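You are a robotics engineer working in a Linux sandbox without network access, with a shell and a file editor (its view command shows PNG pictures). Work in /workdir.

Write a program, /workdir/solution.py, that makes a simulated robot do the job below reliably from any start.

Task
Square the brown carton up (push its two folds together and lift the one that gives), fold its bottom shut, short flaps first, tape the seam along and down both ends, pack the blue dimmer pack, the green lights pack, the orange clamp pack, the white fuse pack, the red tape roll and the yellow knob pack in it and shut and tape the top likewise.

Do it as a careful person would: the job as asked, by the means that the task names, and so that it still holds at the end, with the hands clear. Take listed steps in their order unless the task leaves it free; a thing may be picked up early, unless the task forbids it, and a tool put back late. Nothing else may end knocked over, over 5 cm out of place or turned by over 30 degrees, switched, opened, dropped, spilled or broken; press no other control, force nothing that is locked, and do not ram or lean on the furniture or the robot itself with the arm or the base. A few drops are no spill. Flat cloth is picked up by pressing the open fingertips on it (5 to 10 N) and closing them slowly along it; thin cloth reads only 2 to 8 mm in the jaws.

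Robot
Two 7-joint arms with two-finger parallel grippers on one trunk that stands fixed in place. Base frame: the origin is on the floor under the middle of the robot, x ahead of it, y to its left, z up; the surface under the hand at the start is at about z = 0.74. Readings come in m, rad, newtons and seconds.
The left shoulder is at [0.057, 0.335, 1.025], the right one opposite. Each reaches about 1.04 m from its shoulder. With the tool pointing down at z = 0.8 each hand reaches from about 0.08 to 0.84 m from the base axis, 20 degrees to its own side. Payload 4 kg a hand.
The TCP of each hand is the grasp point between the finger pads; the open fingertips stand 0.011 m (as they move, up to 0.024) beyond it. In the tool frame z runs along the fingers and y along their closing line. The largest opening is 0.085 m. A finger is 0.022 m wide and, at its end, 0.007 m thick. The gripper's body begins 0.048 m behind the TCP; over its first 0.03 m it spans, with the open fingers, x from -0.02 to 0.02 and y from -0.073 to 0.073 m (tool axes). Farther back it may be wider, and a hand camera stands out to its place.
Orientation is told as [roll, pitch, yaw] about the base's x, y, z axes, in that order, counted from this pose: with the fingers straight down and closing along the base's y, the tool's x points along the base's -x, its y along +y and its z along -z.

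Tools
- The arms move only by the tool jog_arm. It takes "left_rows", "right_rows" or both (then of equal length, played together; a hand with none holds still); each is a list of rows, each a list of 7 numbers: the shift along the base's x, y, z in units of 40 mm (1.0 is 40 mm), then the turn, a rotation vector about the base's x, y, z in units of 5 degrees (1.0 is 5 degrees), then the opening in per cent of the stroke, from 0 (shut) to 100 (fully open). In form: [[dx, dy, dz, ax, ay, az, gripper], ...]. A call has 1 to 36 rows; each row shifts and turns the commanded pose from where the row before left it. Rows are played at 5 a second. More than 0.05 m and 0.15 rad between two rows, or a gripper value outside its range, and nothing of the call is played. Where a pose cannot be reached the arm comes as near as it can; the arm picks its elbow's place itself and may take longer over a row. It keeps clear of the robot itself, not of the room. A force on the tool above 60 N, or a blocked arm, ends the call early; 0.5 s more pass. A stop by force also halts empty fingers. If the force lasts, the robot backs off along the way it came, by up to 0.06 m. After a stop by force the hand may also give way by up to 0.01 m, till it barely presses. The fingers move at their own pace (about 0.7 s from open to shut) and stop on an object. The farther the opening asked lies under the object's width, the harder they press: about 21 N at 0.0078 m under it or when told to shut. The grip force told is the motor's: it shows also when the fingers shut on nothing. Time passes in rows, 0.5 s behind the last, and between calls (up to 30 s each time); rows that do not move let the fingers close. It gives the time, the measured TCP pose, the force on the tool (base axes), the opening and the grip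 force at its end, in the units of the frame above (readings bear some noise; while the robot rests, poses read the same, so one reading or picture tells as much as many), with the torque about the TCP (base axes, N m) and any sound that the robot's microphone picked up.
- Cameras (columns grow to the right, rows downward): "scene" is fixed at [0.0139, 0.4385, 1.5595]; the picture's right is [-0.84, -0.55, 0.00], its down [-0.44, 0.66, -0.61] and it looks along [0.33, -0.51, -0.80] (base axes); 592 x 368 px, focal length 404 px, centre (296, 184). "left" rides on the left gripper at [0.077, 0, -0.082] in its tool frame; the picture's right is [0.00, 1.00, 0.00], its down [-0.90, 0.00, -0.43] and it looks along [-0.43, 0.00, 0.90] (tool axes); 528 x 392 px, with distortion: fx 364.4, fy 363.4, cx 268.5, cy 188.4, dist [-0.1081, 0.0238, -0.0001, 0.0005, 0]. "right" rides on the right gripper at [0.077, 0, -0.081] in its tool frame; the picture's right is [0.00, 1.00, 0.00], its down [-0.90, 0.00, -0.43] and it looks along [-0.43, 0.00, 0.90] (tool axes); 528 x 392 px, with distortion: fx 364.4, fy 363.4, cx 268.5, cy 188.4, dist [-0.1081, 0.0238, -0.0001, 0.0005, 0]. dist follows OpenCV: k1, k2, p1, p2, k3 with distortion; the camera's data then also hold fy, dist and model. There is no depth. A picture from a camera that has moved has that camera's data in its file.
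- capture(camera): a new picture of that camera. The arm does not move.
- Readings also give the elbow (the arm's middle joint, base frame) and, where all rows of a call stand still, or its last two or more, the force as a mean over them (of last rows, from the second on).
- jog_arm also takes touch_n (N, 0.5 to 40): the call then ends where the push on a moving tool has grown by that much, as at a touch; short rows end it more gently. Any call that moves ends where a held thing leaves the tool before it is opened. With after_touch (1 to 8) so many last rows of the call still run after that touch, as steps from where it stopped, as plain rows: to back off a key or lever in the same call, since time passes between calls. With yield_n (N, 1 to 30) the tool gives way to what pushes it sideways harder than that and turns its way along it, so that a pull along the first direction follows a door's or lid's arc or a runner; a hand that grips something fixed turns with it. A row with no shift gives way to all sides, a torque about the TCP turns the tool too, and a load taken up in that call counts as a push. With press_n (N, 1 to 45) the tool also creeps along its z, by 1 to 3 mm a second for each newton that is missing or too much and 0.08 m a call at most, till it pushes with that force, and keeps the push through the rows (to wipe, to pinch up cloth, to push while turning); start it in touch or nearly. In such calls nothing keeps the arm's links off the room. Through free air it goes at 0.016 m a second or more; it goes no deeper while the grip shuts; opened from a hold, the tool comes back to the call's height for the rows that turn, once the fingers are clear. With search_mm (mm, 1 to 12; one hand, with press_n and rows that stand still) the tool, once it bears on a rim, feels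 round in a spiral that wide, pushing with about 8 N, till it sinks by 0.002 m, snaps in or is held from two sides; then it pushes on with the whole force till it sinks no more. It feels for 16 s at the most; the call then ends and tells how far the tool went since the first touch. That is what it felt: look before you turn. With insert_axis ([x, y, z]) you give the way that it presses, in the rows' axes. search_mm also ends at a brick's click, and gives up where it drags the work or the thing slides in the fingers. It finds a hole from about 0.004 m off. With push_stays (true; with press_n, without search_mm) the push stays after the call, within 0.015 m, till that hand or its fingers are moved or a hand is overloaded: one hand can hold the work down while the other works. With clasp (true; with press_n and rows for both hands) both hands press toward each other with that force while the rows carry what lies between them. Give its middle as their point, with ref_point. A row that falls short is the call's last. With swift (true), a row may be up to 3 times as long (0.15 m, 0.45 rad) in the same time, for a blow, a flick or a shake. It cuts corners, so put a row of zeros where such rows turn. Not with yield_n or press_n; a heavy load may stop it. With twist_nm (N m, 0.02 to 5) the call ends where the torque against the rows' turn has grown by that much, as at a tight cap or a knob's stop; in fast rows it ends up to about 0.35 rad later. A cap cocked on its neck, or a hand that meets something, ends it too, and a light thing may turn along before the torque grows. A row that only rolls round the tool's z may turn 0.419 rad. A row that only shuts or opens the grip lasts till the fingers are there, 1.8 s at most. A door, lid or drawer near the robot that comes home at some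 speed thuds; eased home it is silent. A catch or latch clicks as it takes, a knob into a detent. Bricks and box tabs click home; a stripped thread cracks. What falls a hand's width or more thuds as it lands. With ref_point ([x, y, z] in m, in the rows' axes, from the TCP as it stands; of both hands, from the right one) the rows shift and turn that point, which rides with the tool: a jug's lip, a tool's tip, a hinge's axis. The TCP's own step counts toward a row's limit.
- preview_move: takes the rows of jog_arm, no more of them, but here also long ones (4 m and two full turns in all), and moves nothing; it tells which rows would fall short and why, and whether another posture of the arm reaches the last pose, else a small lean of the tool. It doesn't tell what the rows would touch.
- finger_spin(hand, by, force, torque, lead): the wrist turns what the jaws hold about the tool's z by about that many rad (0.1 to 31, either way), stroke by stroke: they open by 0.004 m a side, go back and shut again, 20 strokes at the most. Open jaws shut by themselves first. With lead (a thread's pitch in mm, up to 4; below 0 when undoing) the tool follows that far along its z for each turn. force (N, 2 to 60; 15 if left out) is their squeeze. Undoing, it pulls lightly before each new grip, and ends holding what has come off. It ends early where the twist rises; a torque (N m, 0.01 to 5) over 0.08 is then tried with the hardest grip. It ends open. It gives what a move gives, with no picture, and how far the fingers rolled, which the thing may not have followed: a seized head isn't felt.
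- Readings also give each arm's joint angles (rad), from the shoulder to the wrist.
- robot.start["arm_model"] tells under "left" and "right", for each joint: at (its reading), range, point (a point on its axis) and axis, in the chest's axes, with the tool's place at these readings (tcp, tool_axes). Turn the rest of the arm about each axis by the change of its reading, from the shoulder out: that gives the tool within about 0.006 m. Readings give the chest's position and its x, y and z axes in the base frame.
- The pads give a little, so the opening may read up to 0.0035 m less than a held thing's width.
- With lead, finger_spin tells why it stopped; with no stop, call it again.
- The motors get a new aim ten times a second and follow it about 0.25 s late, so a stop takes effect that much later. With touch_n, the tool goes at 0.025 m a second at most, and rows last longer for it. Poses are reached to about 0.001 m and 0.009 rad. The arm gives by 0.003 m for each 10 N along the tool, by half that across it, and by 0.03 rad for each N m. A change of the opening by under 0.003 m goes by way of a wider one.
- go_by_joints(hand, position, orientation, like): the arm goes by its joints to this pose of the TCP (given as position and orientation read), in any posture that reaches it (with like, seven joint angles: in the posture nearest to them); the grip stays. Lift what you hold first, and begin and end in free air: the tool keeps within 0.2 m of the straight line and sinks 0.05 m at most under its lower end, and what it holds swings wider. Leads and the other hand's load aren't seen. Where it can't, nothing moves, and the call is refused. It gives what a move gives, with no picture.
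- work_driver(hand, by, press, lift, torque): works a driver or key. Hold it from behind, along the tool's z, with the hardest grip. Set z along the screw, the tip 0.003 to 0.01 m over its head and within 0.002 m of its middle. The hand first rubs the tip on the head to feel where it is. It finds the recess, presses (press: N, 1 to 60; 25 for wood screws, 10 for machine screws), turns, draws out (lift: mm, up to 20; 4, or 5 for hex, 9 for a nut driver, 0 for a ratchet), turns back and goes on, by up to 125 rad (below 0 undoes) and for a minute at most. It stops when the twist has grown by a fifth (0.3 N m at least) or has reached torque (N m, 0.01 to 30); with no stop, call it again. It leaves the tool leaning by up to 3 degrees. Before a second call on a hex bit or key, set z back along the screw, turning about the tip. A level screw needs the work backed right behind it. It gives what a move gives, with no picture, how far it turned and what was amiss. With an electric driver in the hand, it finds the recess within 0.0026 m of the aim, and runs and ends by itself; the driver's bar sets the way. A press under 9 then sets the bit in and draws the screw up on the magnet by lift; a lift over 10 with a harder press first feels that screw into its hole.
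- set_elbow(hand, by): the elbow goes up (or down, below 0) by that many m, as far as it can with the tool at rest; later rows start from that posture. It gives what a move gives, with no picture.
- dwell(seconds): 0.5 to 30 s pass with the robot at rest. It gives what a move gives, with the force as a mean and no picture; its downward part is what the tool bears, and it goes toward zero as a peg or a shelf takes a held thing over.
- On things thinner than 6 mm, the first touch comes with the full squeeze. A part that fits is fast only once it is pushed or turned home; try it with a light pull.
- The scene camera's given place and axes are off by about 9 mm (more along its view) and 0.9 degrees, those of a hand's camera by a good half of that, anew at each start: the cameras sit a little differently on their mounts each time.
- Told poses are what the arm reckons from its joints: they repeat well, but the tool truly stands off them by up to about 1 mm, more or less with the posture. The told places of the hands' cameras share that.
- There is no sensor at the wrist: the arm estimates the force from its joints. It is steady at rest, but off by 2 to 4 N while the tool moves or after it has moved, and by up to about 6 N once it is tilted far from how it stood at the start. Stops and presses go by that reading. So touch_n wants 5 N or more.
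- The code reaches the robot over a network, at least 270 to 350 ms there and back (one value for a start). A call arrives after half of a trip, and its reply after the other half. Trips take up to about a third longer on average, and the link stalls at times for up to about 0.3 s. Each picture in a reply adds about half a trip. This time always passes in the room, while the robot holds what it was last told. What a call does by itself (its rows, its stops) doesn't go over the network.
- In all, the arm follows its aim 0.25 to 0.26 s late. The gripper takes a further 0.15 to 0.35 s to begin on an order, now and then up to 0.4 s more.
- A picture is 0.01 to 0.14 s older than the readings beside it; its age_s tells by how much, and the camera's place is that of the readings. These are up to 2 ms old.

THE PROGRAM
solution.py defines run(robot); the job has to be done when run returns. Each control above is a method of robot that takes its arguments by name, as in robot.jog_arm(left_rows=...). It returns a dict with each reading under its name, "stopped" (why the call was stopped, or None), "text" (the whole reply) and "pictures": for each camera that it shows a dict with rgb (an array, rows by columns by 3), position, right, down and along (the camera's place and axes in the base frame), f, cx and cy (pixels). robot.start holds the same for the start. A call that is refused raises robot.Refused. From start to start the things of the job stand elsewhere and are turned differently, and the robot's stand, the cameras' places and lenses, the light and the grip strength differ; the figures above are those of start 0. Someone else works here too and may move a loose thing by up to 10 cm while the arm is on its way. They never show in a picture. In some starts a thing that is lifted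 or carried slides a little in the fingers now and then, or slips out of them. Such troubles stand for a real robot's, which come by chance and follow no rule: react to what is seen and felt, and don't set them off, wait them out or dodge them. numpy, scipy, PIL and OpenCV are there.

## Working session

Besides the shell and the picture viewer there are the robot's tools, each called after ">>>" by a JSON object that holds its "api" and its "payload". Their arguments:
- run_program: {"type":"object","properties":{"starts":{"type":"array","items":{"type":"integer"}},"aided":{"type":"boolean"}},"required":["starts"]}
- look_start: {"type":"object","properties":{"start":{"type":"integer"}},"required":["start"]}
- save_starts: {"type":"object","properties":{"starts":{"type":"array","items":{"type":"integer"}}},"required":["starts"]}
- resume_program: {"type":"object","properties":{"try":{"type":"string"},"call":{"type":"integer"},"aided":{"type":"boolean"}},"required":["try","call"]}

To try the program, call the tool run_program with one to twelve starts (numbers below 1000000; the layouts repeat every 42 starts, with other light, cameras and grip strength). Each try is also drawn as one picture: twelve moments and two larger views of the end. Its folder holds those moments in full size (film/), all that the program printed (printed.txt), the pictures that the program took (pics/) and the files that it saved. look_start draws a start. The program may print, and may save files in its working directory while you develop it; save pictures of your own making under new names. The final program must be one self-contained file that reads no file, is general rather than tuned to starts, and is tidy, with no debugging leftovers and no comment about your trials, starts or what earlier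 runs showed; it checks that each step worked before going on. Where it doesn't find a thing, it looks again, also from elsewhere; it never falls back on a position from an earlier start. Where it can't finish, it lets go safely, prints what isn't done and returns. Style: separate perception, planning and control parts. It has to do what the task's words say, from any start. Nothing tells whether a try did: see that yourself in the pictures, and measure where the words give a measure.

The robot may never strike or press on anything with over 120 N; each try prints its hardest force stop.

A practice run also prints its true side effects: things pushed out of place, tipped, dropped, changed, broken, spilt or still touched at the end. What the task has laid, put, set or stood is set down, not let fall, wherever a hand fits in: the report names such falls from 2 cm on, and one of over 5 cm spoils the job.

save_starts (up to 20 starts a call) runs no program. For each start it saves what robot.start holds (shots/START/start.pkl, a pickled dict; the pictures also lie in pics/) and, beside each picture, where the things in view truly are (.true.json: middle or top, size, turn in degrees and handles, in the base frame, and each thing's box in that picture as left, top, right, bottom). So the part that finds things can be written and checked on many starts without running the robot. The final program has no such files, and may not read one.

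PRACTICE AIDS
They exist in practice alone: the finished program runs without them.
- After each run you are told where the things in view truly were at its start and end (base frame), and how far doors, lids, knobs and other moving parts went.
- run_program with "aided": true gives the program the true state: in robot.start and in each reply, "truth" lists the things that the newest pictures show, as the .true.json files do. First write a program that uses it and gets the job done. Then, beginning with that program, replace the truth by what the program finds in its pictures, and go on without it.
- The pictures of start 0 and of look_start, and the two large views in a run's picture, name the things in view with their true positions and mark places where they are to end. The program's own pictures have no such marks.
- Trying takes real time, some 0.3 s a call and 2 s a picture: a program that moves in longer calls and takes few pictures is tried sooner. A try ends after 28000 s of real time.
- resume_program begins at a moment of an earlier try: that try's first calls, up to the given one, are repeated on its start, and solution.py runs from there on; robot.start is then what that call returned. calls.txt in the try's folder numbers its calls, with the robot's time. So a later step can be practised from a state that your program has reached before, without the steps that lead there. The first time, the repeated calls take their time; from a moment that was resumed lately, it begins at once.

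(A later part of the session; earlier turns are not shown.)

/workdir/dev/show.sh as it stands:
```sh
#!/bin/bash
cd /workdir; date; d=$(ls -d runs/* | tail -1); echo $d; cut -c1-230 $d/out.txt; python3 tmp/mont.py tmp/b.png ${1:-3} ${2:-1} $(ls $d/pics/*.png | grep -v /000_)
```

```bash
cd /workdir && for s in 86 92; do echo "=== $s"; sed -n '/STEP 2/,/STEP 6/p' runs/064_start$s/out.txt | cut -c1-230 | head -48; done
```

```text
=== 86
[48 133s] STEP 2 stand it bottom up call 48 cpu 39 real 287
[48 133s]   spot station 18.5s [ 0.46  -0.169] 35 0.1 [1.7 0.4 0.  0.  0.  0. ]
[48 133s]   spot stand_up 19.4s [ 0.46  -0.169] 85 0.0 [0.7 1.2]
[51 167s] moved LYING 7 e0.27 c1.10 s0.71 true [-1.3 -9.6  0.   0.3]
[52 171s] clasped L F[-4.  9.  3.] e[-0.  5. -1.] w60.9 R F[  5. -10.   3.] e[ 2. -6.  2.] w60.9
[53 176s] landed L F[-1. 10.  1.] e[3. 6. 1.] w60.9 R F[-3. -8.  5.] e[ 1. -6.  2.] w61.2
[59 194s] find TUBE l [ 0.462 -0.169] 84 off 5 e0.33 c0.90 s1.00 [ 0  1 -1  0  2] err [ 0.9  0.1  0.  -0.3] 
[59 194s] NOT FOUND LYING l [ 0.398 -0.376] 84 off 78 e0.12 c0.91 s0.93 [2 2 1 2 0] err [ -63.3 -206.1    0.    -0.3] 
[63 214s] pinched L F[-2. -1. -2.] e[0. 0. 0.] w3.7 R F[-0.  3.  0.] e[1. 0. 0.] w60.5
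[68 226s] find TUBE l [ 0.455 -0.147] 35 off 7 e0.32 c0.92 s1.00 [ 5  1 -1  0  1] err [ 0.3  0.6  0.  -0.1] 
[68 226s] STEP 3 fold the short bottom flaps call 68 cpu 92 real 525
[72 241s] spread L F[ 0. -4.  1.] e[ 1. -2.  2.] w0.0 R F[-1.  5.  2.] e[-1.  2.  0.] w0.0
[76 253s] find TUBE l [ 0.455 -0.147] 35 off 0 e0.37 c0.92 s1.00 [ 5  1 -8  0 -6] err [ 0.3  1.   0.  -0.1] 
[81 267s] start L F[ 4.  4. -1.] e[2. 2. 1.] w0.0 R F[-4. -4. -1.] e[-2.  0. -2.] w0.0
[86 285s] find BOTTOM_BEGUN l [ 0.458 -0.146] 30 off 14 e0.47 c0.91 s1.00 [ 2 84 -9 90 -5] err [ 0.6  0.7  0.  -0.2] 
[86 285s] STEP 4 fold the long bottom flaps call 86 cpu 105 real 640
  [90] TEXT ['stopped in row 11 (right hand): the force on the tool passed its limit at 67 N (the readings are from after the stop); the commanded pose is now the m']
Trying again to fold the long bottom flaps: an arm was stopped: stopped in row 11 (right hand): the force on the tool passed its limit at 67 N (the readings are from after the stop); the commanded pose is now the measured one.
[90 299s] TROUBLE ['fold', 'push_long_bottom_flaps', 'play']
[90 299s]  L F[-4.  4.  4.] e[0. 0. 0.] w0.0 R F[ 1. -2.  2.] e[0. 0. 0.] w0.0
[94 303s] moved BOTTOM_BEGUN 11 e0.29 c1.11 s0.75 true [-3.4  8.7  0.   0. ]
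  [95] TEXT ['stopped in row 11 (right hand): the force on the tool passed its limit at 70 N (the readings are from after the stop); the commanded pose is now the m']
Trying again to fold the long bottom flaps: an arm was stopped: stopped in row 11 (right hand): the force on the tool passed its limit at 70 N (the readings are from after the stop); the commanded pose is now the measured one.
[95 307s] TROUBLE ['fold', 'push_long_bottom_flaps', 'play']
[95 307s]  L F[-6.  3.  0.] e[0. 0. 0.] w0.0 R F[ 0. -3.  2.] e[0. 0. 0.] w0.0
[99 311s] moved BOTTOM_BEGUN 15 e0.28 c1.06 s0.74 true [-9.4 11.2  0.   0.5]
[101 316s] find BOTTOM_BEGUN l [ 0.467 -0.156] 29 off 16 e0.44 c0.84 s1.00 [ 0 90 10 88 11] err [ 0.4  1.   0.  -0.2] 
[108 340s] find BOTTOM_FOLDED l [ 0.467 -0.158] 28 off 4 e0.47 c0.89 s1.00 [ 0 82 44 90 47] err [-0.1  0.4  0.   0.3] 
[108 340s] STEP 5 tape the bottom call 108 cpu 113 real 749
[110 346s] find GUN r [ 0.663 -0.61 ] 15 off 4 e0.53 c0.93 s1.00 err [-0.9  0.5  0.   0.2] 
[115 357s] gripped L F[0. 0. 0.] e[-0. -0.  0.] w85.3 R F[ 2. -1.  0.] e[-0. -0. -0.] w22.1
[118 364s] lifted L F[1. 1. 0.] e[ 0. -0.  0.] w85.3 R F[ 0. -0. -4.] e[-1. -0.  0.] w22.1
[127 386s] GRIP [-0.  0. -2.] 2.8 0
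[128 390s] straddled L F[-0.  1. 21.] e[-0. -1. 13.] w62.6 R F[ 1. -0. -4.] e[-1.  0.  0.] w22.1
[130 396s] lag 0.0119 0.0
[131 397s] lag 0.01 -0.0024
[131 397s] far L F[-1.  0. 18.] e[ 0. -1. 11.] w69.7 R F[ 5.  2. -4.] e[3. 1. 1.] w22.1
[132 402s] half L F[ 1.  1. 17.] e[ 0. -1. 11.] w69.7 R F[2. 1. 6.] e[0. 1. 5.] w22.1
  [133] TEXT ['stopped in row 3 (left hand): the held thing left the tool; the commanded pose is now the measured one']
[135 413s] along L F[-0. -0. -0.] e[-1.  1. -1.] w70.4 R F[3. 0. 7.] e[2. 1. 3.] w22.1
[138 422s] steadied L F[-0.  2. 25.] e[ 1. -1. 15.] w32.3 R F[ 1. -1.  5.] e[1. 0. 3.] w22.4
[140 427s] lag 0.0065 0.0
[140 427s] near L F[-1.  1. 23.] e[ 1. -1. 14.] w40.1 R F[-7. -5. -3.] e[-2.  0. -1.] w22.1
[141 429s] leg L F[-0.  1. 23.] e[ 1. -1. 14.] w40.1 R F[-6. -4. -3.] e[-3. -0.  0.] w22.1
[141 429s] HEARD rrrrrrrrrrrr
  [142] TEXT ['heard: snap']
[142 432s] cut L F[-1.  2. 23.] e[ 1. -1. 14.] w40.1 R F[-7. -4. -3.] e[-3. -0.  0.] w22.4
  [143] TEXT ['stopped in row 10 (left hand): the held thing left the tool; the commanded pose is now the measured one']
=== 92
[44 127s] STEP 2 stand it bottom up call 44 cpu 37 real 260
[44 127s]   spot station 12.3s [ 0.41  -0.069] 40 0.0 [1.6 0.  0.  0.  0.  0. ]
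[44 127s]   spot stand_up 7.7s [ 0.43  -0.094] 85 0.0 [0.6 0. ]
[47 158s] moved LYING 2 e0.29 c1.22 s0.65 true [-1.  -8.5  0.   0.2]
[48 161s] clasped L F[-2. 10.  2.] e[-0.  5. -1.] w60.7 R F[ 0. -8.  1.] e[ 0. -7.  0.] w60.7
[49 167s] landed L F[ 2. 10.  7.] e[2. 5. 2.] w61.6 R F[ -2. -15.   2.] e[ 1. -7.  2.] w57.6
  [50] TEXT ['stopped in row 3 (left hand): the held thing left the tool; the commanded pose is now the measured one']
[53 177s] find TUBE r [ 0.432 -0.093] 84 off 3 e0.31 c1.15 s0.83 [-1 -1 -1  0  1] err [1.1 0.8 0.  0.1] 
[53 177s] NOT FOUND LYING r [ 0.531 -0.168] 83 off 196 e0.14 c0.96 s0.54 [ 2  0 -2  0 -6] err [ 60.3 -70.2   0.   -1.7] 
[57 189s] pinched L F[ 2. -1. -1.] e[-1. -0. -0.] w60.0 R F[-0.  1. -0.] e[-0.  0. -0.] w3.6
[62 200s] find TUBE r [ 0.434 -0.091] 40 off 5 e0.33 c0.96 s0.97 [ 3  2 -1 -1  0] err [0.1 0.7 0.  0.1] 
[62 200s] STEP 3 fold the short bottom flaps call 62 cpu 70 real 440
[69 220s] spread L F[ 4. -4.  2.] e[ 1. -1.  1.] w0.0 R F[-3.  4.  1.] e[-1.  1.  0.] w0.0
[73 230s] find TUBE l [ 0.433 -0.093] 39 off 5 e0.36 c0.89 s0.86 [ 3  1 -7  1 -8] err [-1.3  0.3  0.  -0.2] 
[78 245s] start L F[ 5.  3. -3.] e[3. 3. 1.] w0.0 R F[-5. -3. -0.] e[-2. -0. -1.] w0.0
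[83 262s] find BOTTOM_BEGUN l [ 0.437 -0.093] 33 off 15 e0.48 c0.92 s1.00 [ 2 78 -9 88 -7] err [ 0.2 -1.3  0.  -0.6] 
[83 262s] STEP 4 fold the long bottom flaps call 83 cpu 81 real 552
  [87] TEXT ['stopped in row 11 (right hand): the force on the tool passed its limit at 66 N (the readings are from after the stop); the commanded pose is now the m']
Trying again to fold the long bottom flaps: an arm was stopped: stopped in row 11 (right hand): the force on the tool passed its limit at 66 N (the readings are from after the stop); the commanded pose is now the measured one.
[87 277s] TROUBLE ['fold', 'push_long_bottom_flaps', 'play']
[87 277s]  L F[-2.  5.  3.] e[0. 0. 0.] w0.0 R F[ 3. -5.  5.] e[0. 0. 0.] w0.0
[91 281s] moved BOTTOM_BEGUN 26 e0.26 c1.06 s0.69 true [-15.3   6.2   0.    4.8]
[93 288s] find BOTTOM_BEGUN l [ 0.452 -0.099] 28 off 27 e0.46 c0.87 s1.00 [ 2 82  9 90 10] err [-0.1 -0.   0.  -0.2] 
[95 293s] find BOTTOM_BEGUN l [ 0.453 -0.099] 28 off 2 e0.42 c0.89 s1.00 [ 1 80  7 90 10] err [ 0.5 -0.4  0.  -0.8] 
[102 322s] find BOTTOM_FOLDED l [ 0.452 -0.099] 27 off 2 e0.52 c0.95 s1.00 [ 1 83 48 90 45] err [-0.1  0.1  0.   0. ] 
[102 322s] STEP 5 tape the bottom call 102 cpu 95 real 668
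[104 328s] find GUN r [ 0.613 -0.538] 17 off 4 e0.56 c0.92 s1.00 err [-0.5  2.   0.   0.4] 
[109 339s] gripped L F[-0. -1. -0.] e[ 0.  0. -0.] w84.8 R F[0. 0. 1.] e[ 0. -0. -0.] w22.1
[112 345s] lifted L F[ 0.  0. -1.] e[ 0.  0. -0.] w84.8 R F[-0.  1. -5.] e[-0.  0.  0.] w22.1
[112 345s]   plan do tape 2.5s cost 100.0 []
[113 350s]   plan do tape 0.9s cost 100.0 []
Trying again to tape the bottom: the arms find no way to do it.
[113 350s] TROUBLE ['tape', 'reach_for', 'approach']
[113 350s]  L F[ 1.  0. -0.] e[0. 0. 0.] w84.8 R F[ 1.  1. -4.] e[-0. -0. -0.] w22.1
[120 367s] find GUN r [ 0.607 -0.539] 17 off 7 e0.55 c0.93 s1.00 err [-0.5  1.5  0.   0.1] 
[125 378s] gripped L F[ 0. -1. -1.] e[ 0. -1.  0.] w84.8 R F[-0.  1.  1.] e[-0. -0. -0.] w22.1
[128 385s] lifted L F[-0. -0. -1.] e[ 0. -1.  0.] w84.8 R F[ 0.  1. -4.] e[-0. -1.  1.] w22.1
[128 385s]   plan do tape 0.8s cost 100.0 []
[129 387s]   plan do tape 0.9s cost 100.0 []
Trying again to tape the bottom: the arms find no way to do it.
[129 387s] TROUBLE ['tape', 'reach_for', 'approach']
[129 387s]  L F[ 0. -0. -1.] e[0. 0. 0.] w84.8 R F[ 0.  1. -4.] e[-0. -1.  0.] w22.1
[136 404s] find GUN r [ 0.603 -0.544] 17 off 6 e0.56 c0.93 s1.00 err [-0.1  1.5  0.   0.1] 
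[141 415s] gripped L F[ 1.  0. -1.] e[ 0. -1. -0.] w84.8 R F[1. 1. 0.] e[-0.  0. -0.] w22.1
[144 422s] lifted L F[-0.  0. -1.] e[ 0. -1. -0.] w84.8 R F[ 1.  1. -5.] e[-0.  0. -0.] w22.1
[144 422s]   plan do tape 0.9s cost 100.0 []
[145 425s]   plan do tape 0.9s cost 100.0 []
Trying again to tape the bottom: the arms find no way to do it.
```

```bash
cd /workdir && for s in 93 94; do echo "=== $s"; sed -n '/STEP 2/,/STEP 5/p' runs/064_start$s/out.txt | cut -c1-200 | head -70; done
```

```text
=== 93
[35 104s] STEP 2 stand it bottom up call 35 cpu 37 real 242
[35 104s]   spot station 14.4s [ 0.412 -0.14 ] 45 0.0 [1.7 0.  0.  0.  0.  0. ]
[35 104s]   spot stand_up 14.6s [ 0.432 -0.115] 85 0.0 [0.6 0.7]
[39 141s] clasped L F[ 3. 10.  1.] e[-0.  6. -1.] w61.6 R F[  4. -11.   3.] e[ 2. -6.  1.] w61.2
[40 146s] landed L F[6. 9. 5.] e[2. 5. 1.] w61.6 R F[ -1. -12.   4.] e[ 1. -7.  1.] w60.7
  [41] TEXT ['stopped in row 3 (left hand): the held thing left the tool; the commanded pose is now the measured one']
[44 155s] find TUBE r [ 0.435 -0.165] 85 off 3 e0.29 c0.95 s1.00 [0 1 0 0 2] err [ 2.3  0.9  0.  -0.1] 
[44 155s] NOT FOUND LYING r [ 0.389 -0.207] 90 off 109 e0.12 c1.05 s0.88 [ 0  1  0  0 -6] err [-83.7 -38.2   0.    5.2] 
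[48 168s] pinched L F[ 3. -1.  1.] e[-0.  0.  0.] w60.4 R F[-0. -1.  1.] e[-0. -0. -0.] w3.6
[53 179s] find TUBE r [ 0.413 -0.141] 43 off 39 e0.25 c0.93 s0.97 [0 0 0 4 1] err [-1.8 -1.9  0.  -0.1] 
[55 185s] find TUBE r [ 0.416 -0.139] 43 off 5 e0.27 c0.96 s0.98 [-2  2  0  0  1] err [1.4 0.3 0.  0.4] 
[59 200s] pinched L F[ 3. -1. -0.] e[-0.  0.  0.] w60.4 R F[-0.  1.  3.] e[ 0. -0.  1.] w3.6
[64 210s] find TUBE r [ 0.416 -0.141] 43 off 37 e0.31 c0.96 s0.98 [-3  1  0  2  3] err [ 0.6 -1.7  0.  -0.1] 
[66 218s] find TUBE r [ 0.416 -0.14 ] 43 off 2 e0.28 c0.94 s0.98 [-3  2 -1  0  1] err [ 1.  -0.1  0.  -0.2] 
[70 231s] pinched L F[ 1. -2.  1.] e[-0.  0.  0.] w60.4 R F[-0.  0.  1.] e[-0.  0. -1.] w3.6
[73 237s]   plan look_at look_down 1.0s cost 3.4 [('l', '1.2', 5, 0, 1)]
[75 241s] NOT FOUND TUBE r [ 0.356 -0.12 ] 11 off 137 e0.13 c0.99 s0.84 [ 0  0 -2  0  4] err [-14.9  37.8   0.  -22.8] 
[77 248s] NOT FOUND TUBE r [ 0.39 -0.15] 33 off 69 e0.15 c0.94 s1.00 [ 2 -1  0  0  8] err [19.2  7.7  0.  -0.6] 
[79 255s] find TUBE r [ 0.388 -0.152] 34 off 71 e0.18 c0.92 s1.00 [ 3 -2  0  0  8] err [17.3  6.1  0.  -0.4] 
[81 265s] find TUBE l [ 0.396 -0.148] 34 off 10 e0.18 c0.96 s1.00 [-1  0  0  0  9] err [24.5 10.1  0.   0.3] 
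Trying again to stand it bottom up: the carton does not come to where it can be shut.
[81 265s] TROUBLE ['stand_up', 'swing_to']
[81 265s]  L F[ 2.  0. -0.] e[0. 0. 0.] w85.2 R F[2. 1. 0.] e[0. 0. 0.] w85.2
[81 265s]   spot station 5.8s [ 0.412 -0.14 ] 45 0.0 [1.7 0.  0.  0.  0.  0. ]
[83 284s] moved TUBE 19 e0.17 c1.20 s0.59 true [24.5 10.1  0.   0.3]
[85 289s] NOT FOUND TUBE l [ 0.392 -0.149] 34 off 5 e0.13 c0.92 s0.94 [ 1  1  0 -1  7] err [20.9  9.3  0.  -0.4] 
[87 293s] NOT FOUND TUBE l [ 0.394 -0.15 ] 34 off 4 e0.14 c0.91 s0.94 [ 1  0 -1  1  8] err [22.5  8.3  0.  -0.1] 
[89 298s] find TUBE l [ 0.396 -0.147] 34 off 2 e0.20 c0.91 s0.98 [-2 52  0 -1  8] err [25.3 10.9  0.   0.5] 
[91 305s] moved TUBE 23 e0.17 c1.04 s0.67 true [25.3 10.9  0.   0.5]
[93 310s] pinched L F[1. 0. 0.] e[-1. -1.  1.] w85.2 R F[-1.  1.  1.] e[-0.  1.  0.] w3.6
[98 318s] find TUBE l [ 0.4   -0.154] 41 off 53 e0.17 c0.84 s0.92 [ 0 -3  0  0  8] err [-11.  -16.3   0.    0.3] 
[100 324s] NOT FOUND TUBE l [ 0.401 -0.151] 38 off 9 e0.14 c0.83 s0.91 [ 0 -4  1  0  1] err [ -9.8 -13.1   0.   -2.1] 
[102 329s] find TUBE l [ 0.393 -0.152] 41 off 8 e0.15 c0.90 s0.98 [ 0 -4  5  1  3] err [-18.  -14.3   0.    0.4] 
[104 337s] moved TUBE inf e0.13 c1.03 s0.68 true [-18.  -14.3   0.    0.4]
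[106 341s] find TUBE l [ 0.393 -0.109] 21 off 84 e0.15 c0.98 s0.97 [ 0  0  3 28  4] err [-17.2  28.6   0.  -19.4] 
[108 346s] NOT FOUND TUBE l [ 0.393 -0.109] 22 off 1 e0.13 c0.94 s1.00 [ 1  0  3 36  4] err [-17.2  28.6   0.  -18.9] 
[110 351s] find TUBE l [ 0.429 -0.127] 40 off 80 e0.19 c0.92 s0.91 [ 0 41  0 -2  6] err [18.2 10.8  0.  -0.3] 
[112 360s] find TUBE l [ 0.43  -0.127] 40 off 2 e0.22 c0.93 s0.96 [ 0 42  0 -4  6] err [19.4 11.4  0.  -0.7] 
[114 368s] moved TUBE 11 e0.19 c1.18 s0.59 true [19.4 11.4  0.  -0.7]
[116 372s] pinched L F[ 1.  0. -1.] e[-0.  0. -0.] w85.2 R F[ 1. -0.  2.] e[-0. -0. -0.] w3.6
[121 382s] NOT FOUND TUBE l [ 0.409 -0.14 ] 36 off 41 e0.15 c0.83 s0.94 [ 2 -3  2 -1  0] err [-8.5 -7.1  0.  -3.3] 
[123 386s] find TUBE l [ 0.406 -0.147] 40 off 42 e0.17 c0.85 s0.91 [ 3 30  0  1  5] err [-11.7 -14.9   0.    0.2] 
[125 395s] find TUBE l [ 0.405 -0.147] 39 off 3 e0.19 c0.88 s0.98 [0 4 0 1 4] err [-12.9 -14.9   0.   -0.9] 
[127 404s] moved TUBE inf e0.09 c1.16 s0.60 true [-12.9 -14.9   0.   -0.9]
[129 408s] find TUBE l [ 0.402 -0.106] 21 off 78 e0.16 c0.95 s0.96 [-1  0  1 28 -2] err [-15.7  26.8   0.  -18.3] 
[131 413s] NOT FOUND TUBE l [ 0.402 -0.106] 22 off 1 e0.13 c0.95 s1.00 [ 0  0  4 34  0] err [-15.3  26.8   0.  -18.1] 
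[133 419s] find TUBE l [ 0.405 -0.148] 40 off 81 e0.17 c0.93 s0.95 [2 6 0 0 5] err [-12.4 -15.3   0.    0.3] 
[135 428s] find TUBE l [ 0.408 -0.146] 39 off 4 e0.16 c0.90 s0.95 [ 2 -2  0  0  5] err [ -9.8 -13.5   0.   -0.3] 
[137 436s] moved TUBE 137 e0.17 c1.00 s0.70 true [ -9.8 -13.5   0.   -0.3]
[139 441s] pinched L F[ 2. -2.  1.] e[-0.  0.  1.] w85.2 R F[2. 1. 0.] e[-0.  0.  1.] w3.6
[144 449s] find TUBE l [ 0.437 -0.119] 40 off 7 e0.19 c0.80 s0.94 [  4 -16   1   0   4] err [-10.2 -11.9   0.    0.1] 
[144 449s] STEP 3 fold the short bottom flaps call 144 cpu 208 real 936
[150 466s] moved TUBE 4 e0.25 c0.76 s0.66 true [-10.2 -11.9   0.    0.1]
[151 471s] spread L F[ 6. -5.  4.] e[ 0. -1.  2.] w0.0 R F[-3.  5.  5.] e[-1.  2.  1.] w0.0
[155 481s] find TUBE l [ 0.521 -0.238] 34 off 157 e0.24 c0.82 s1.00 [ 0  5  6  8 15] err [  71.2 -127.3    0.     0.2] 
[157 488s] NOT FOUND TUBE l [ 0.496 -0.308] -1 off 149 e0.08 c0.93 s0.98 [-1  4  1  0 -3] err [  46.  -197.3    0.   -35.2] 
[159 494s] find TUBE l [ 0.449 -0.113] 34 off 145 e0.32 c1.17 s1.00 [ 6 -2 -8  2 -6] err [-1.2 -2.6  0.  -0. ] 
[161 502s] find TUBE l [ 0.441 -0.116] 34 off 8 e0.25 c0.95 s1.00 [ 0 -4 -6  4 -7] err [-8.6 -5.6  0.  -0.3] 
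[164 513s] moved TUBE 23 e0.30 c0.95 s0.48 true [-8.6 -5.6  0.  -0.3]
[166 520s] find TUBE r [ 0.453 -0.108] 33 off 15 e0.28 c0.92 s1.00 [ 5  4 -6  0 -7] err [ 3.4  2.4  0.  -0.6] 
[171 533s] start L F[8. 2. 0.] e[3. 2. 0.] w0.0 R F[-5. -1.  2.] e[-2. -1. -1.] w0.0
[176 552s] find BOTTOM_BEGUN l [ 0.455 -0.11 ] 29 off 12 e0.45 c0.92 s1.00 [ 3 82 -8 86 -6] err [ 0.4 -1.2  0.   0.1] 
[176 552s] STEP 4 fold the long bottom flaps call 176 cpu 245 real 1139
[183 580s] find BOTTOM_FOLDED l [ 0.455 -0.111] 26 off 7 e0.51 c0.96 s1.00 [ 0 88 44 90 44] err [ 0.5 -0.4  0.  -0.4] 
[183 580s] STEP 5 tape the bottom call 183 cpu 248 real 1206
=== 94
[50 136s] STEP 2 stand it bottom up call 50 cpu 37 real 257
[50 136s]   spot station 14.8s [ 0.382 -0.194] 50 0.0 [1.8 0.  0.2 0.  0.  0. ]
[50 136s]   spot stand_up 2.7s [ 0.402 -0.169] 85 0.0 [0.4 0. ]
[59 188s] clasped L F[-4. 14.  4.] e[-1.  6. -1.] w61.6 R F[ 1. -9.  0.] e[ 1. -5.  1.] w61.2
[60 193s] landed L F[-1. 18.  5.] e[2. 5. 1.] w61.9 R F[  0. -12.   3.] e[ 1. -5.  2.] w61.6
  [61] TEXT ['stopped in row 3 (left hand): the held thing left the tool; the commanded pose is now the measured one']
[67 205s] find TUBE l [ 0.384 -0.17 ] 85 off 2 e0.31 c0.98 s1.00 [1 1 0 1 1] err [ 1.5 -0.8  0.   0.1] 
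[67 205s] NOT FOUND LYING l [ 0.354 -0.215] 85 off 102 e0.15 c0.93 s1.00 [ 0  4  0  3 11] err [-69.6 -42.1   0.   -0.1] 
[71 228s] pinched L F[-1.  1.  0.] e[-0.  1.  0.] w3.5 R F[ 2.  0. -1.] e[ 0.  0. -0.] w60.5
[76 238s] find TUBE l [ 0.409 -0.166] 50 off 8 e0.30 c0.97 s1.00 [5 1 1 0 2] err [ 1.8 -2.3  0.  -0.1] 
[76 238s] STEP 3 fold the short bottom flaps call 76 cpu 84 real 462
[76 238s]   plan push_short_flaps spread_long_flaps 6.2s cost 6.0 [('l', '0.4', 3, 1, 0), ('r', '5.5', 3, 0, 1)]
[85 271s] spread L F[ 2. -2.  2.] e[ 1. -1.  1.] w0.0 R F[-3.  4.  1.] e[-2.  2. -0.] w0.0
[86 272s]   plan look_at_carton park 15.8s cost 4.0 [('r', '4.0', 4, 0, 1)]
[93 302s] find TUBE l [ 0.411 -0.166] 47 off 8 e0.27 c0.93 s0.88 [ 3  3 -9  0 -8] err [ 3.2 -1.8  0.  -2.9] 
[100 324s] moved TUBE 9 e0.40 c0.92 s0.50 true [ 3.2 -1.8  0.  -2.9]
[102 329s] start L F[ 4.  6. -1.] e[ 2.  3. -0.] w0.0 R F[-3. -4. -1.] e[-0. -1.  0.] w0.0
  [103] TEXT ['stopped in row 9 (right hand): the force on the tool passed its limit at 85 N (the readings are from after the stop); the commanded pose is now the me']
Trying again to fold the short bottom flaps: an arm was stopped: stopped in row 9 (right hand): the force on the tool passed its limit at 85 N (the readings are from after the stop); the commanded pos
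[103 332s] TROUBLE ['fold', 'push_short_flaps', 'play']
[103 332s]  L F[1. 3. 3.] e[0. 0. 0.] w0.0 R F[-1.  1.  5.] e[0. 0. 0.] w0.0
[107 335s] moved TUBE 14 e0.25 c0.95 s0.53 true [-2.8 -2.3  0.  -0.5]
[109 340s] NOT FOUND TUBE l [ 0.366 -0.173] 35 off 71 e0.10 c0.98 s0.99 [0 0 0 3 0] err [-47.7  -9.1   0.  -12.8] 
[111 345s] find TUBE l [ 0.41  -0.174] 48 off 9 e0.23 c0.93 s1.00 [  4  20 -11  42  -8] err [ -4.  -10.3   0.   -0.1] 
[114 352s] moved TUBE 17 e0.31 c0.96 s0.51 true [ -4.  -10.3   0.   -0.1]
[116 357s] find TUBE l [ 0.415 -0.166] 46 off 13 e0.29 c0.91 s1.00 [  8  13 -12  33 -12] err [ 1.  -2.1  0.  -1.8] 
[121 369s] start L F[-1.  1. -0.] e[ 1. -0. -0.] w0.0 R F[-0. -0. -1.] e[-0.  1. -0.] w0.0
  [122] TEXT ['stopped in row 10 (right hand): the force on the tool passed its limit at 67 N (the readings are from after the stop); the commanded pose is now the m']
Trying again to fold the short bottom flaps: an arm was stopped: stopped in row 10 (right hand): the force on the tool passed its limit at 67 N (the readings are from after the stop); the commanded po
[122 371s] TROUBLE ['fold', 'push_short_flaps', 'play']
[122 371s]  L F[1. 3. 4.] e[0. 0. 0.] w0.0 R F[-2. -0.  3.] e[0. 0. 0.] w0.0
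[126 375s] moved TUBE 7 e0.43 c0.93 s0.53 true [-5.5  4.9  0.  -0.1]
[128 381s] start L F[-1.  1. -1.] e[ 0. -0.  0.] w0.0 R F[-0. -0. -2.] e[ 0. -0. -0.] w0.0
[133 398s] find BOTTOM_BEGUN l [ 0.423 -0.172] 46 off 11 e0.52 c0.94 s1.00 [  3  91 -14  88  -9] err [ 1.9 -2.9  0.   0.1] 
[133 398s] STEP 4 fold the long bottom flaps call 133 cpu 119 real 729
[140 425s] find BOTTOM_FOLDED l [ 0.424 -0.174] 45 off 3 e0.51 c0.94 s1.00 [ 3 90 47 85 47] err [ 0.7 -0.6  0.  -0.1] 
[140 425s] STEP 5 tape the bottom call 140 cpu 123 real 779
```

```bash
cd /workdir && cat src/d_control.py; cat show.sh; ls runs/064_start93/pics | head -80 | tr '\n' ' '
```

```text
# ---------------------------------------------------------------- control

class Arms:
    """The two arms: queues rows for them, plays the rows and keeps the latest readings."""

    ROW_TIME = 0.2
    ROWS_A_CALL = 36

    def __init__(self, robot, planner):
        self.robot, self.planner, self.read = robot, planner, robot.start
        self.aim = {h: self.pose(h) for h in HANDS}         # where the queued rows end
        self.opening = {h: STROKE for h in HANDS}
        self.load = {h: NO_LOAD for h in HANDS}
        self.holding = {}                                   # for each hand that holds something: its width
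        self.last_held = frame()                            # where a hand was when it last ceased to hold something
        self.queue, self.heard = [], []

    def call(self, name, **arguments):
        reply = getattr(self.robot, name)(**arguments)
        for sounds in re.findall(r'heard: (.*)', reply['text']):
            self.heard += sounds.split(', ')
        if 'left_position' in reply:
            self.read = reply
        return reply

    def check_hold(self):
        for hand, width in list(self.holding.items()):
            if abs(self.width(hand) - width) > min(0.007, 0.6 * width):
                self.forget_queue()
                self.let_go(hand)
                raise Lost(f'the {hand} hand has lost its hold')

    def forget_queue(self):
        self.queue, self.aim = [], {h: self.pose(h) for h in HANDS}

    def let_go(self, hand):
        if self.holding.pop(hand, None):
            self.last_held = self.pose(hand)
        self.load[hand] = NO_LOAD

    def pose(self, hand):
        turn = Rotation.from_euler('xyz', self.read[hand + '_orientation']).as_matrix()
        return frame(self.read[hand + '_position'], turn @ DOWN)

    def joints(self, hand):
        return np.array(self.read[hand + '_joint angles'])

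    def force(self, hand):
        return np.array(self.read[hand + '_ft_force'])

    def width(self, hand):
        return self.read[hand + '_width']

    def squeeze(self, axis):
        """How hard the hands push toward each other along an axis that points to the left one."""
        return (self.force('left') - self.force('right')) @ axis / 2

    def lag(self, hand, point):
        """How far a point of the tool frame is held back from its aim."""
        return apply(self.aim[hand], point) - apply(self.pose(hand), point)

    def picture(self, camera):
        return self.call('capture', camera=camera)['pictures'][camera]

    def add(self, paths, speed=0.24, turn=0.74, opening=None):
        """Queue a path (or one pose) for each of the hands named, to be played together."""
        self.opening.update(opening or {})
        paths = {h: np.reshape(path, (-1, 4, 4)) for h, path in paths.items()}
        for i in range(max(map(len, paths.values()))):
            goal = {h: path[min(i, len(path) - 1)] for h, path in paths.items()}
            n = max(pieces(self.aim[h], goal[h], speed * self.ROW_TIME, turn * self.ROW_TIME) for h in goal)
            for j in range(n):
                poses = {h: blend(self.aim[h], goal[h], (j + 1) / n) for h in goal}
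                self.queue.append((dict(self.aim) if j == 0 else {**self.queue[-1][0], **self.queue[-1][1]},
                                   poses, dict(self.opening)))
            self.aim.update(goal)
        return self

    def follow(self, ways, stage, speed=0.24, turn=0.74, opening=None):
        """Queue one stage of each hand's way; with `opening`, all these hands take it."""
        return self.add({h: way[stage] for h, way in ways.items()}, speed, turn,
                        None if opening is None else dict.fromkeys(ways, opening))

    def pause(self, hands, rows, opening=None):
        """Queue rows that stand still."""
        return self.add({h: [self.aim[h]] * rows for h in hands}, opening=None if opening is None else dict.fromkeys(hands, opening))

    def play(self, **options):
        """Play the queue. Returns whether it ended early at a touch."""
        queue, self.queue = self.queue, []
        while queue:
            part, queue = queue[:self.ROWS_A_CALL], queue[self.ROWS_A_CALL:]
            hands = [h for h in HANDS if any(h in poses for _, poses, _ in part)]
            rows = {h + '_rows': [self.row(before[h], poses.get(h, before[h]), opening[h])
                                  for before, poses, opening in part] for h in hands}
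            stop = self.call('jog_arm', **rows, **options)['stopped']
            self.check_hold()
            if not stop:
                continue
            goal, row = dict(self.aim), re.search(r'row (\d+)', stop)
            self.aim = {h: self.pose(h) for h in HANDS}
            if 'touch_n' in options and 'as much as was asked' in stop:
                return True
            if 'left the tool' not in stop or not row:
                raise Trouble('an arm was stopped: ' + stop)
            left_over = part[int(row.group(1)) - 1:] + queue        # a pushing hand came free: go on
            before, poses, opening = left_over[0]
            self.add({**before, **poses}, opening=opening)
            queue, self.queue = self.queue + left_over[1:], []
            self.aim, self.opening = goal, dict(left_over[-1][2])
        return False

    @staticmethod
    def row(before, after, opening):
        step, turn = (place(after) - place(before)) / 0.04, np.degrees(turn_between(before, after)) / 5
        return [*map(float, step), *map(float, turn), float(np.clip(100 * opening / STROKE, 0, 100))]

    def move(self, paths, speed=0.24, turn=0.74, opening=None, **options):
        return self.add(paths, speed, turn, opening).play(**options)

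    def swing(self, hand, postures):
        """Go straight through joint space to each of the postures. Returns whether the robot let it."""
        self.play()
        for goal in postures:
            start = self.joints(hand)
            steps = np.linspace(start, goal, int(np.abs(goal - start).max() / 1.1) + 2)
            for before, q in zip(steps, steps[1:]):
                if not (self.go_to(hand, q) or self.go_to(hand, (before + q) / 2) and self.go_to(hand, q)):
                    return False
        return True

    def go_to(self, hand, q):
        p, R, _, _ = self.planner.chains[hand].forward(q[None])
        angles = Rotation.from_matrix(R[0] @ DOWN).as_euler('xyz')
        try:
            stop = self.call('go_by_joints', hand=hand, position=p[0].tolist(), orientation=angles.tolist(), like=q.tolist())['stopped']
        except self.robot.Refused:
            return False
        self.aim[hand] = self.pose(hand)
        self.check_hold()
        if stop:
            raise Trouble('an arm was stopped: ' + stop)
        return True

    def set_elbow_for(self, hand, way, touches):
        """With the tool at rest, put the elbow where it is best for a way that goes on from here."""
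        self.play()
        _, rise, _ = self.planner.rate_sequel(hand, self.joints(hand)[None], way, self.load[hand], touches)
        if abs(rise[0]) > 0.003:
            self.call('set_elbow', hand=hand, by=float(rise[0]))

    def grasp(self, hand, width, opening=0):
        """Shut the fingers on something that is `width` wide."""
        self.pause([hand], 1, opening).play()
        self.holding[hand] = width
        self.check_hold()

    def release(self, hand, opening):
        self.play()
        self.let_go(hand)
        self.pause([hand], 1, opening).play()

    def draw_back(self):
        """Give up what was planned, and take the hands off the work: backward first, then up."""
        self.forget_queue()
        backs = {h: self.aim[h] @ frame((0, 0, -0.04)) for h in HANDS if place(self.aim[h])[2] < TABLE_Z + 0.3}
        if backs:
            self.move({h: [back, raised(back, 0.08)] for h, back in backs.items()}, 0.1)

    def approach(self, moves, touches=(), opening=None):
        """Choose among moves, and among their ways, and go to the start. Returns each hand's way, or None."""
        self.play()
        cost, order = BARRED, None
        for move in moves if isinstance(moves, list) else [moves]:
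            cost, order = min((cost, order), self.planner.choose(self, move, touches), key=lambda pair: pair[0])
            if cost < GOOD * len(move):
                break
        if order is None:
            return None
        plans = dict(order)
        if opening is not None:
            self.opening.update({h: opening[h] if isinstance(opening, dict) else opening for h in plans})
        if len(order) == 2 and not any(plan.postures for plan in plans.values()) and \
                ball_gap(plans['left'].lead_balls[:, None], plans['right'].lead_balls).min() > 0.04:
            self.add({h: refine([self.aim[h]] + plan.lead, step=0.047, turn=0.146)[0][1:] for h, plan in order})
        else:
            for hand, plan in order:
                if plan.lead:
                    self.add({hand: plan.lead})
                if plan.postures:
                    if not self.swing(hand, plan.postures):
                        return None
                    self.add({hand: plan.way.path[0]})
        self.play()
        self.aim.update({h: self.pose(h) for h in plans})
        return {h: plan.way for h, plan in order}
#!/bin/bash
cd /workdir; date; d=$(ls -d runs/* | tail -1); echo $d; cut -c1-${W:-200} $d/out.txt; p=$(ls $d/pics/*.png | grep -v /000_); rm -f tmp/b.png; [ -n "$p" ] && python3 tmp/mont.py tmp/b.png ${1:-3} ${2:-1} $p
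000_left.json 000_left.png 000_right.json 000_right.png 000_scene.json 000_scene.png 002_left.json 002_left.png 003_right.json 003_right.png 006_left.json 006_left.png 007_right.json 007_right.png 009_right.json 009_right.png 012_left.json 012_left.png 013_right.json 013_right.png 015_left.json 015_left.png 016_right.json 016_right.png 019_left.json 019_left.png 020_right.json 020_right.png 023_left.json 023_left.png 024_right.json 024_right.png 027_left.json 027_left.png 030_left.json 030_left.png 031_right.json 031_right.png 043_left.json 043_left.png 046_left.json 046_left.png 049_left.json 049_left.png 050_right.json 050_right.png 058_right.json 058_right.png 061_right.json 061_right.png 069_right.json 069_right.png 072_right.json 072_right.png 075_right.json 075_right.png 083_right.json 083_right.png 085_right.json 085_right.png 088_right.json 088_right.png 096_right.json 096_right.png 098_right.json 098_right.png 101_right.json 101_right.png 103_left.json 103_left.png 106_right.json 106_right.png 108_left.json 108_left.png 110_left.json 110_left.png 112_left.json 112_left.png 115_right.json 115_right.png 
```

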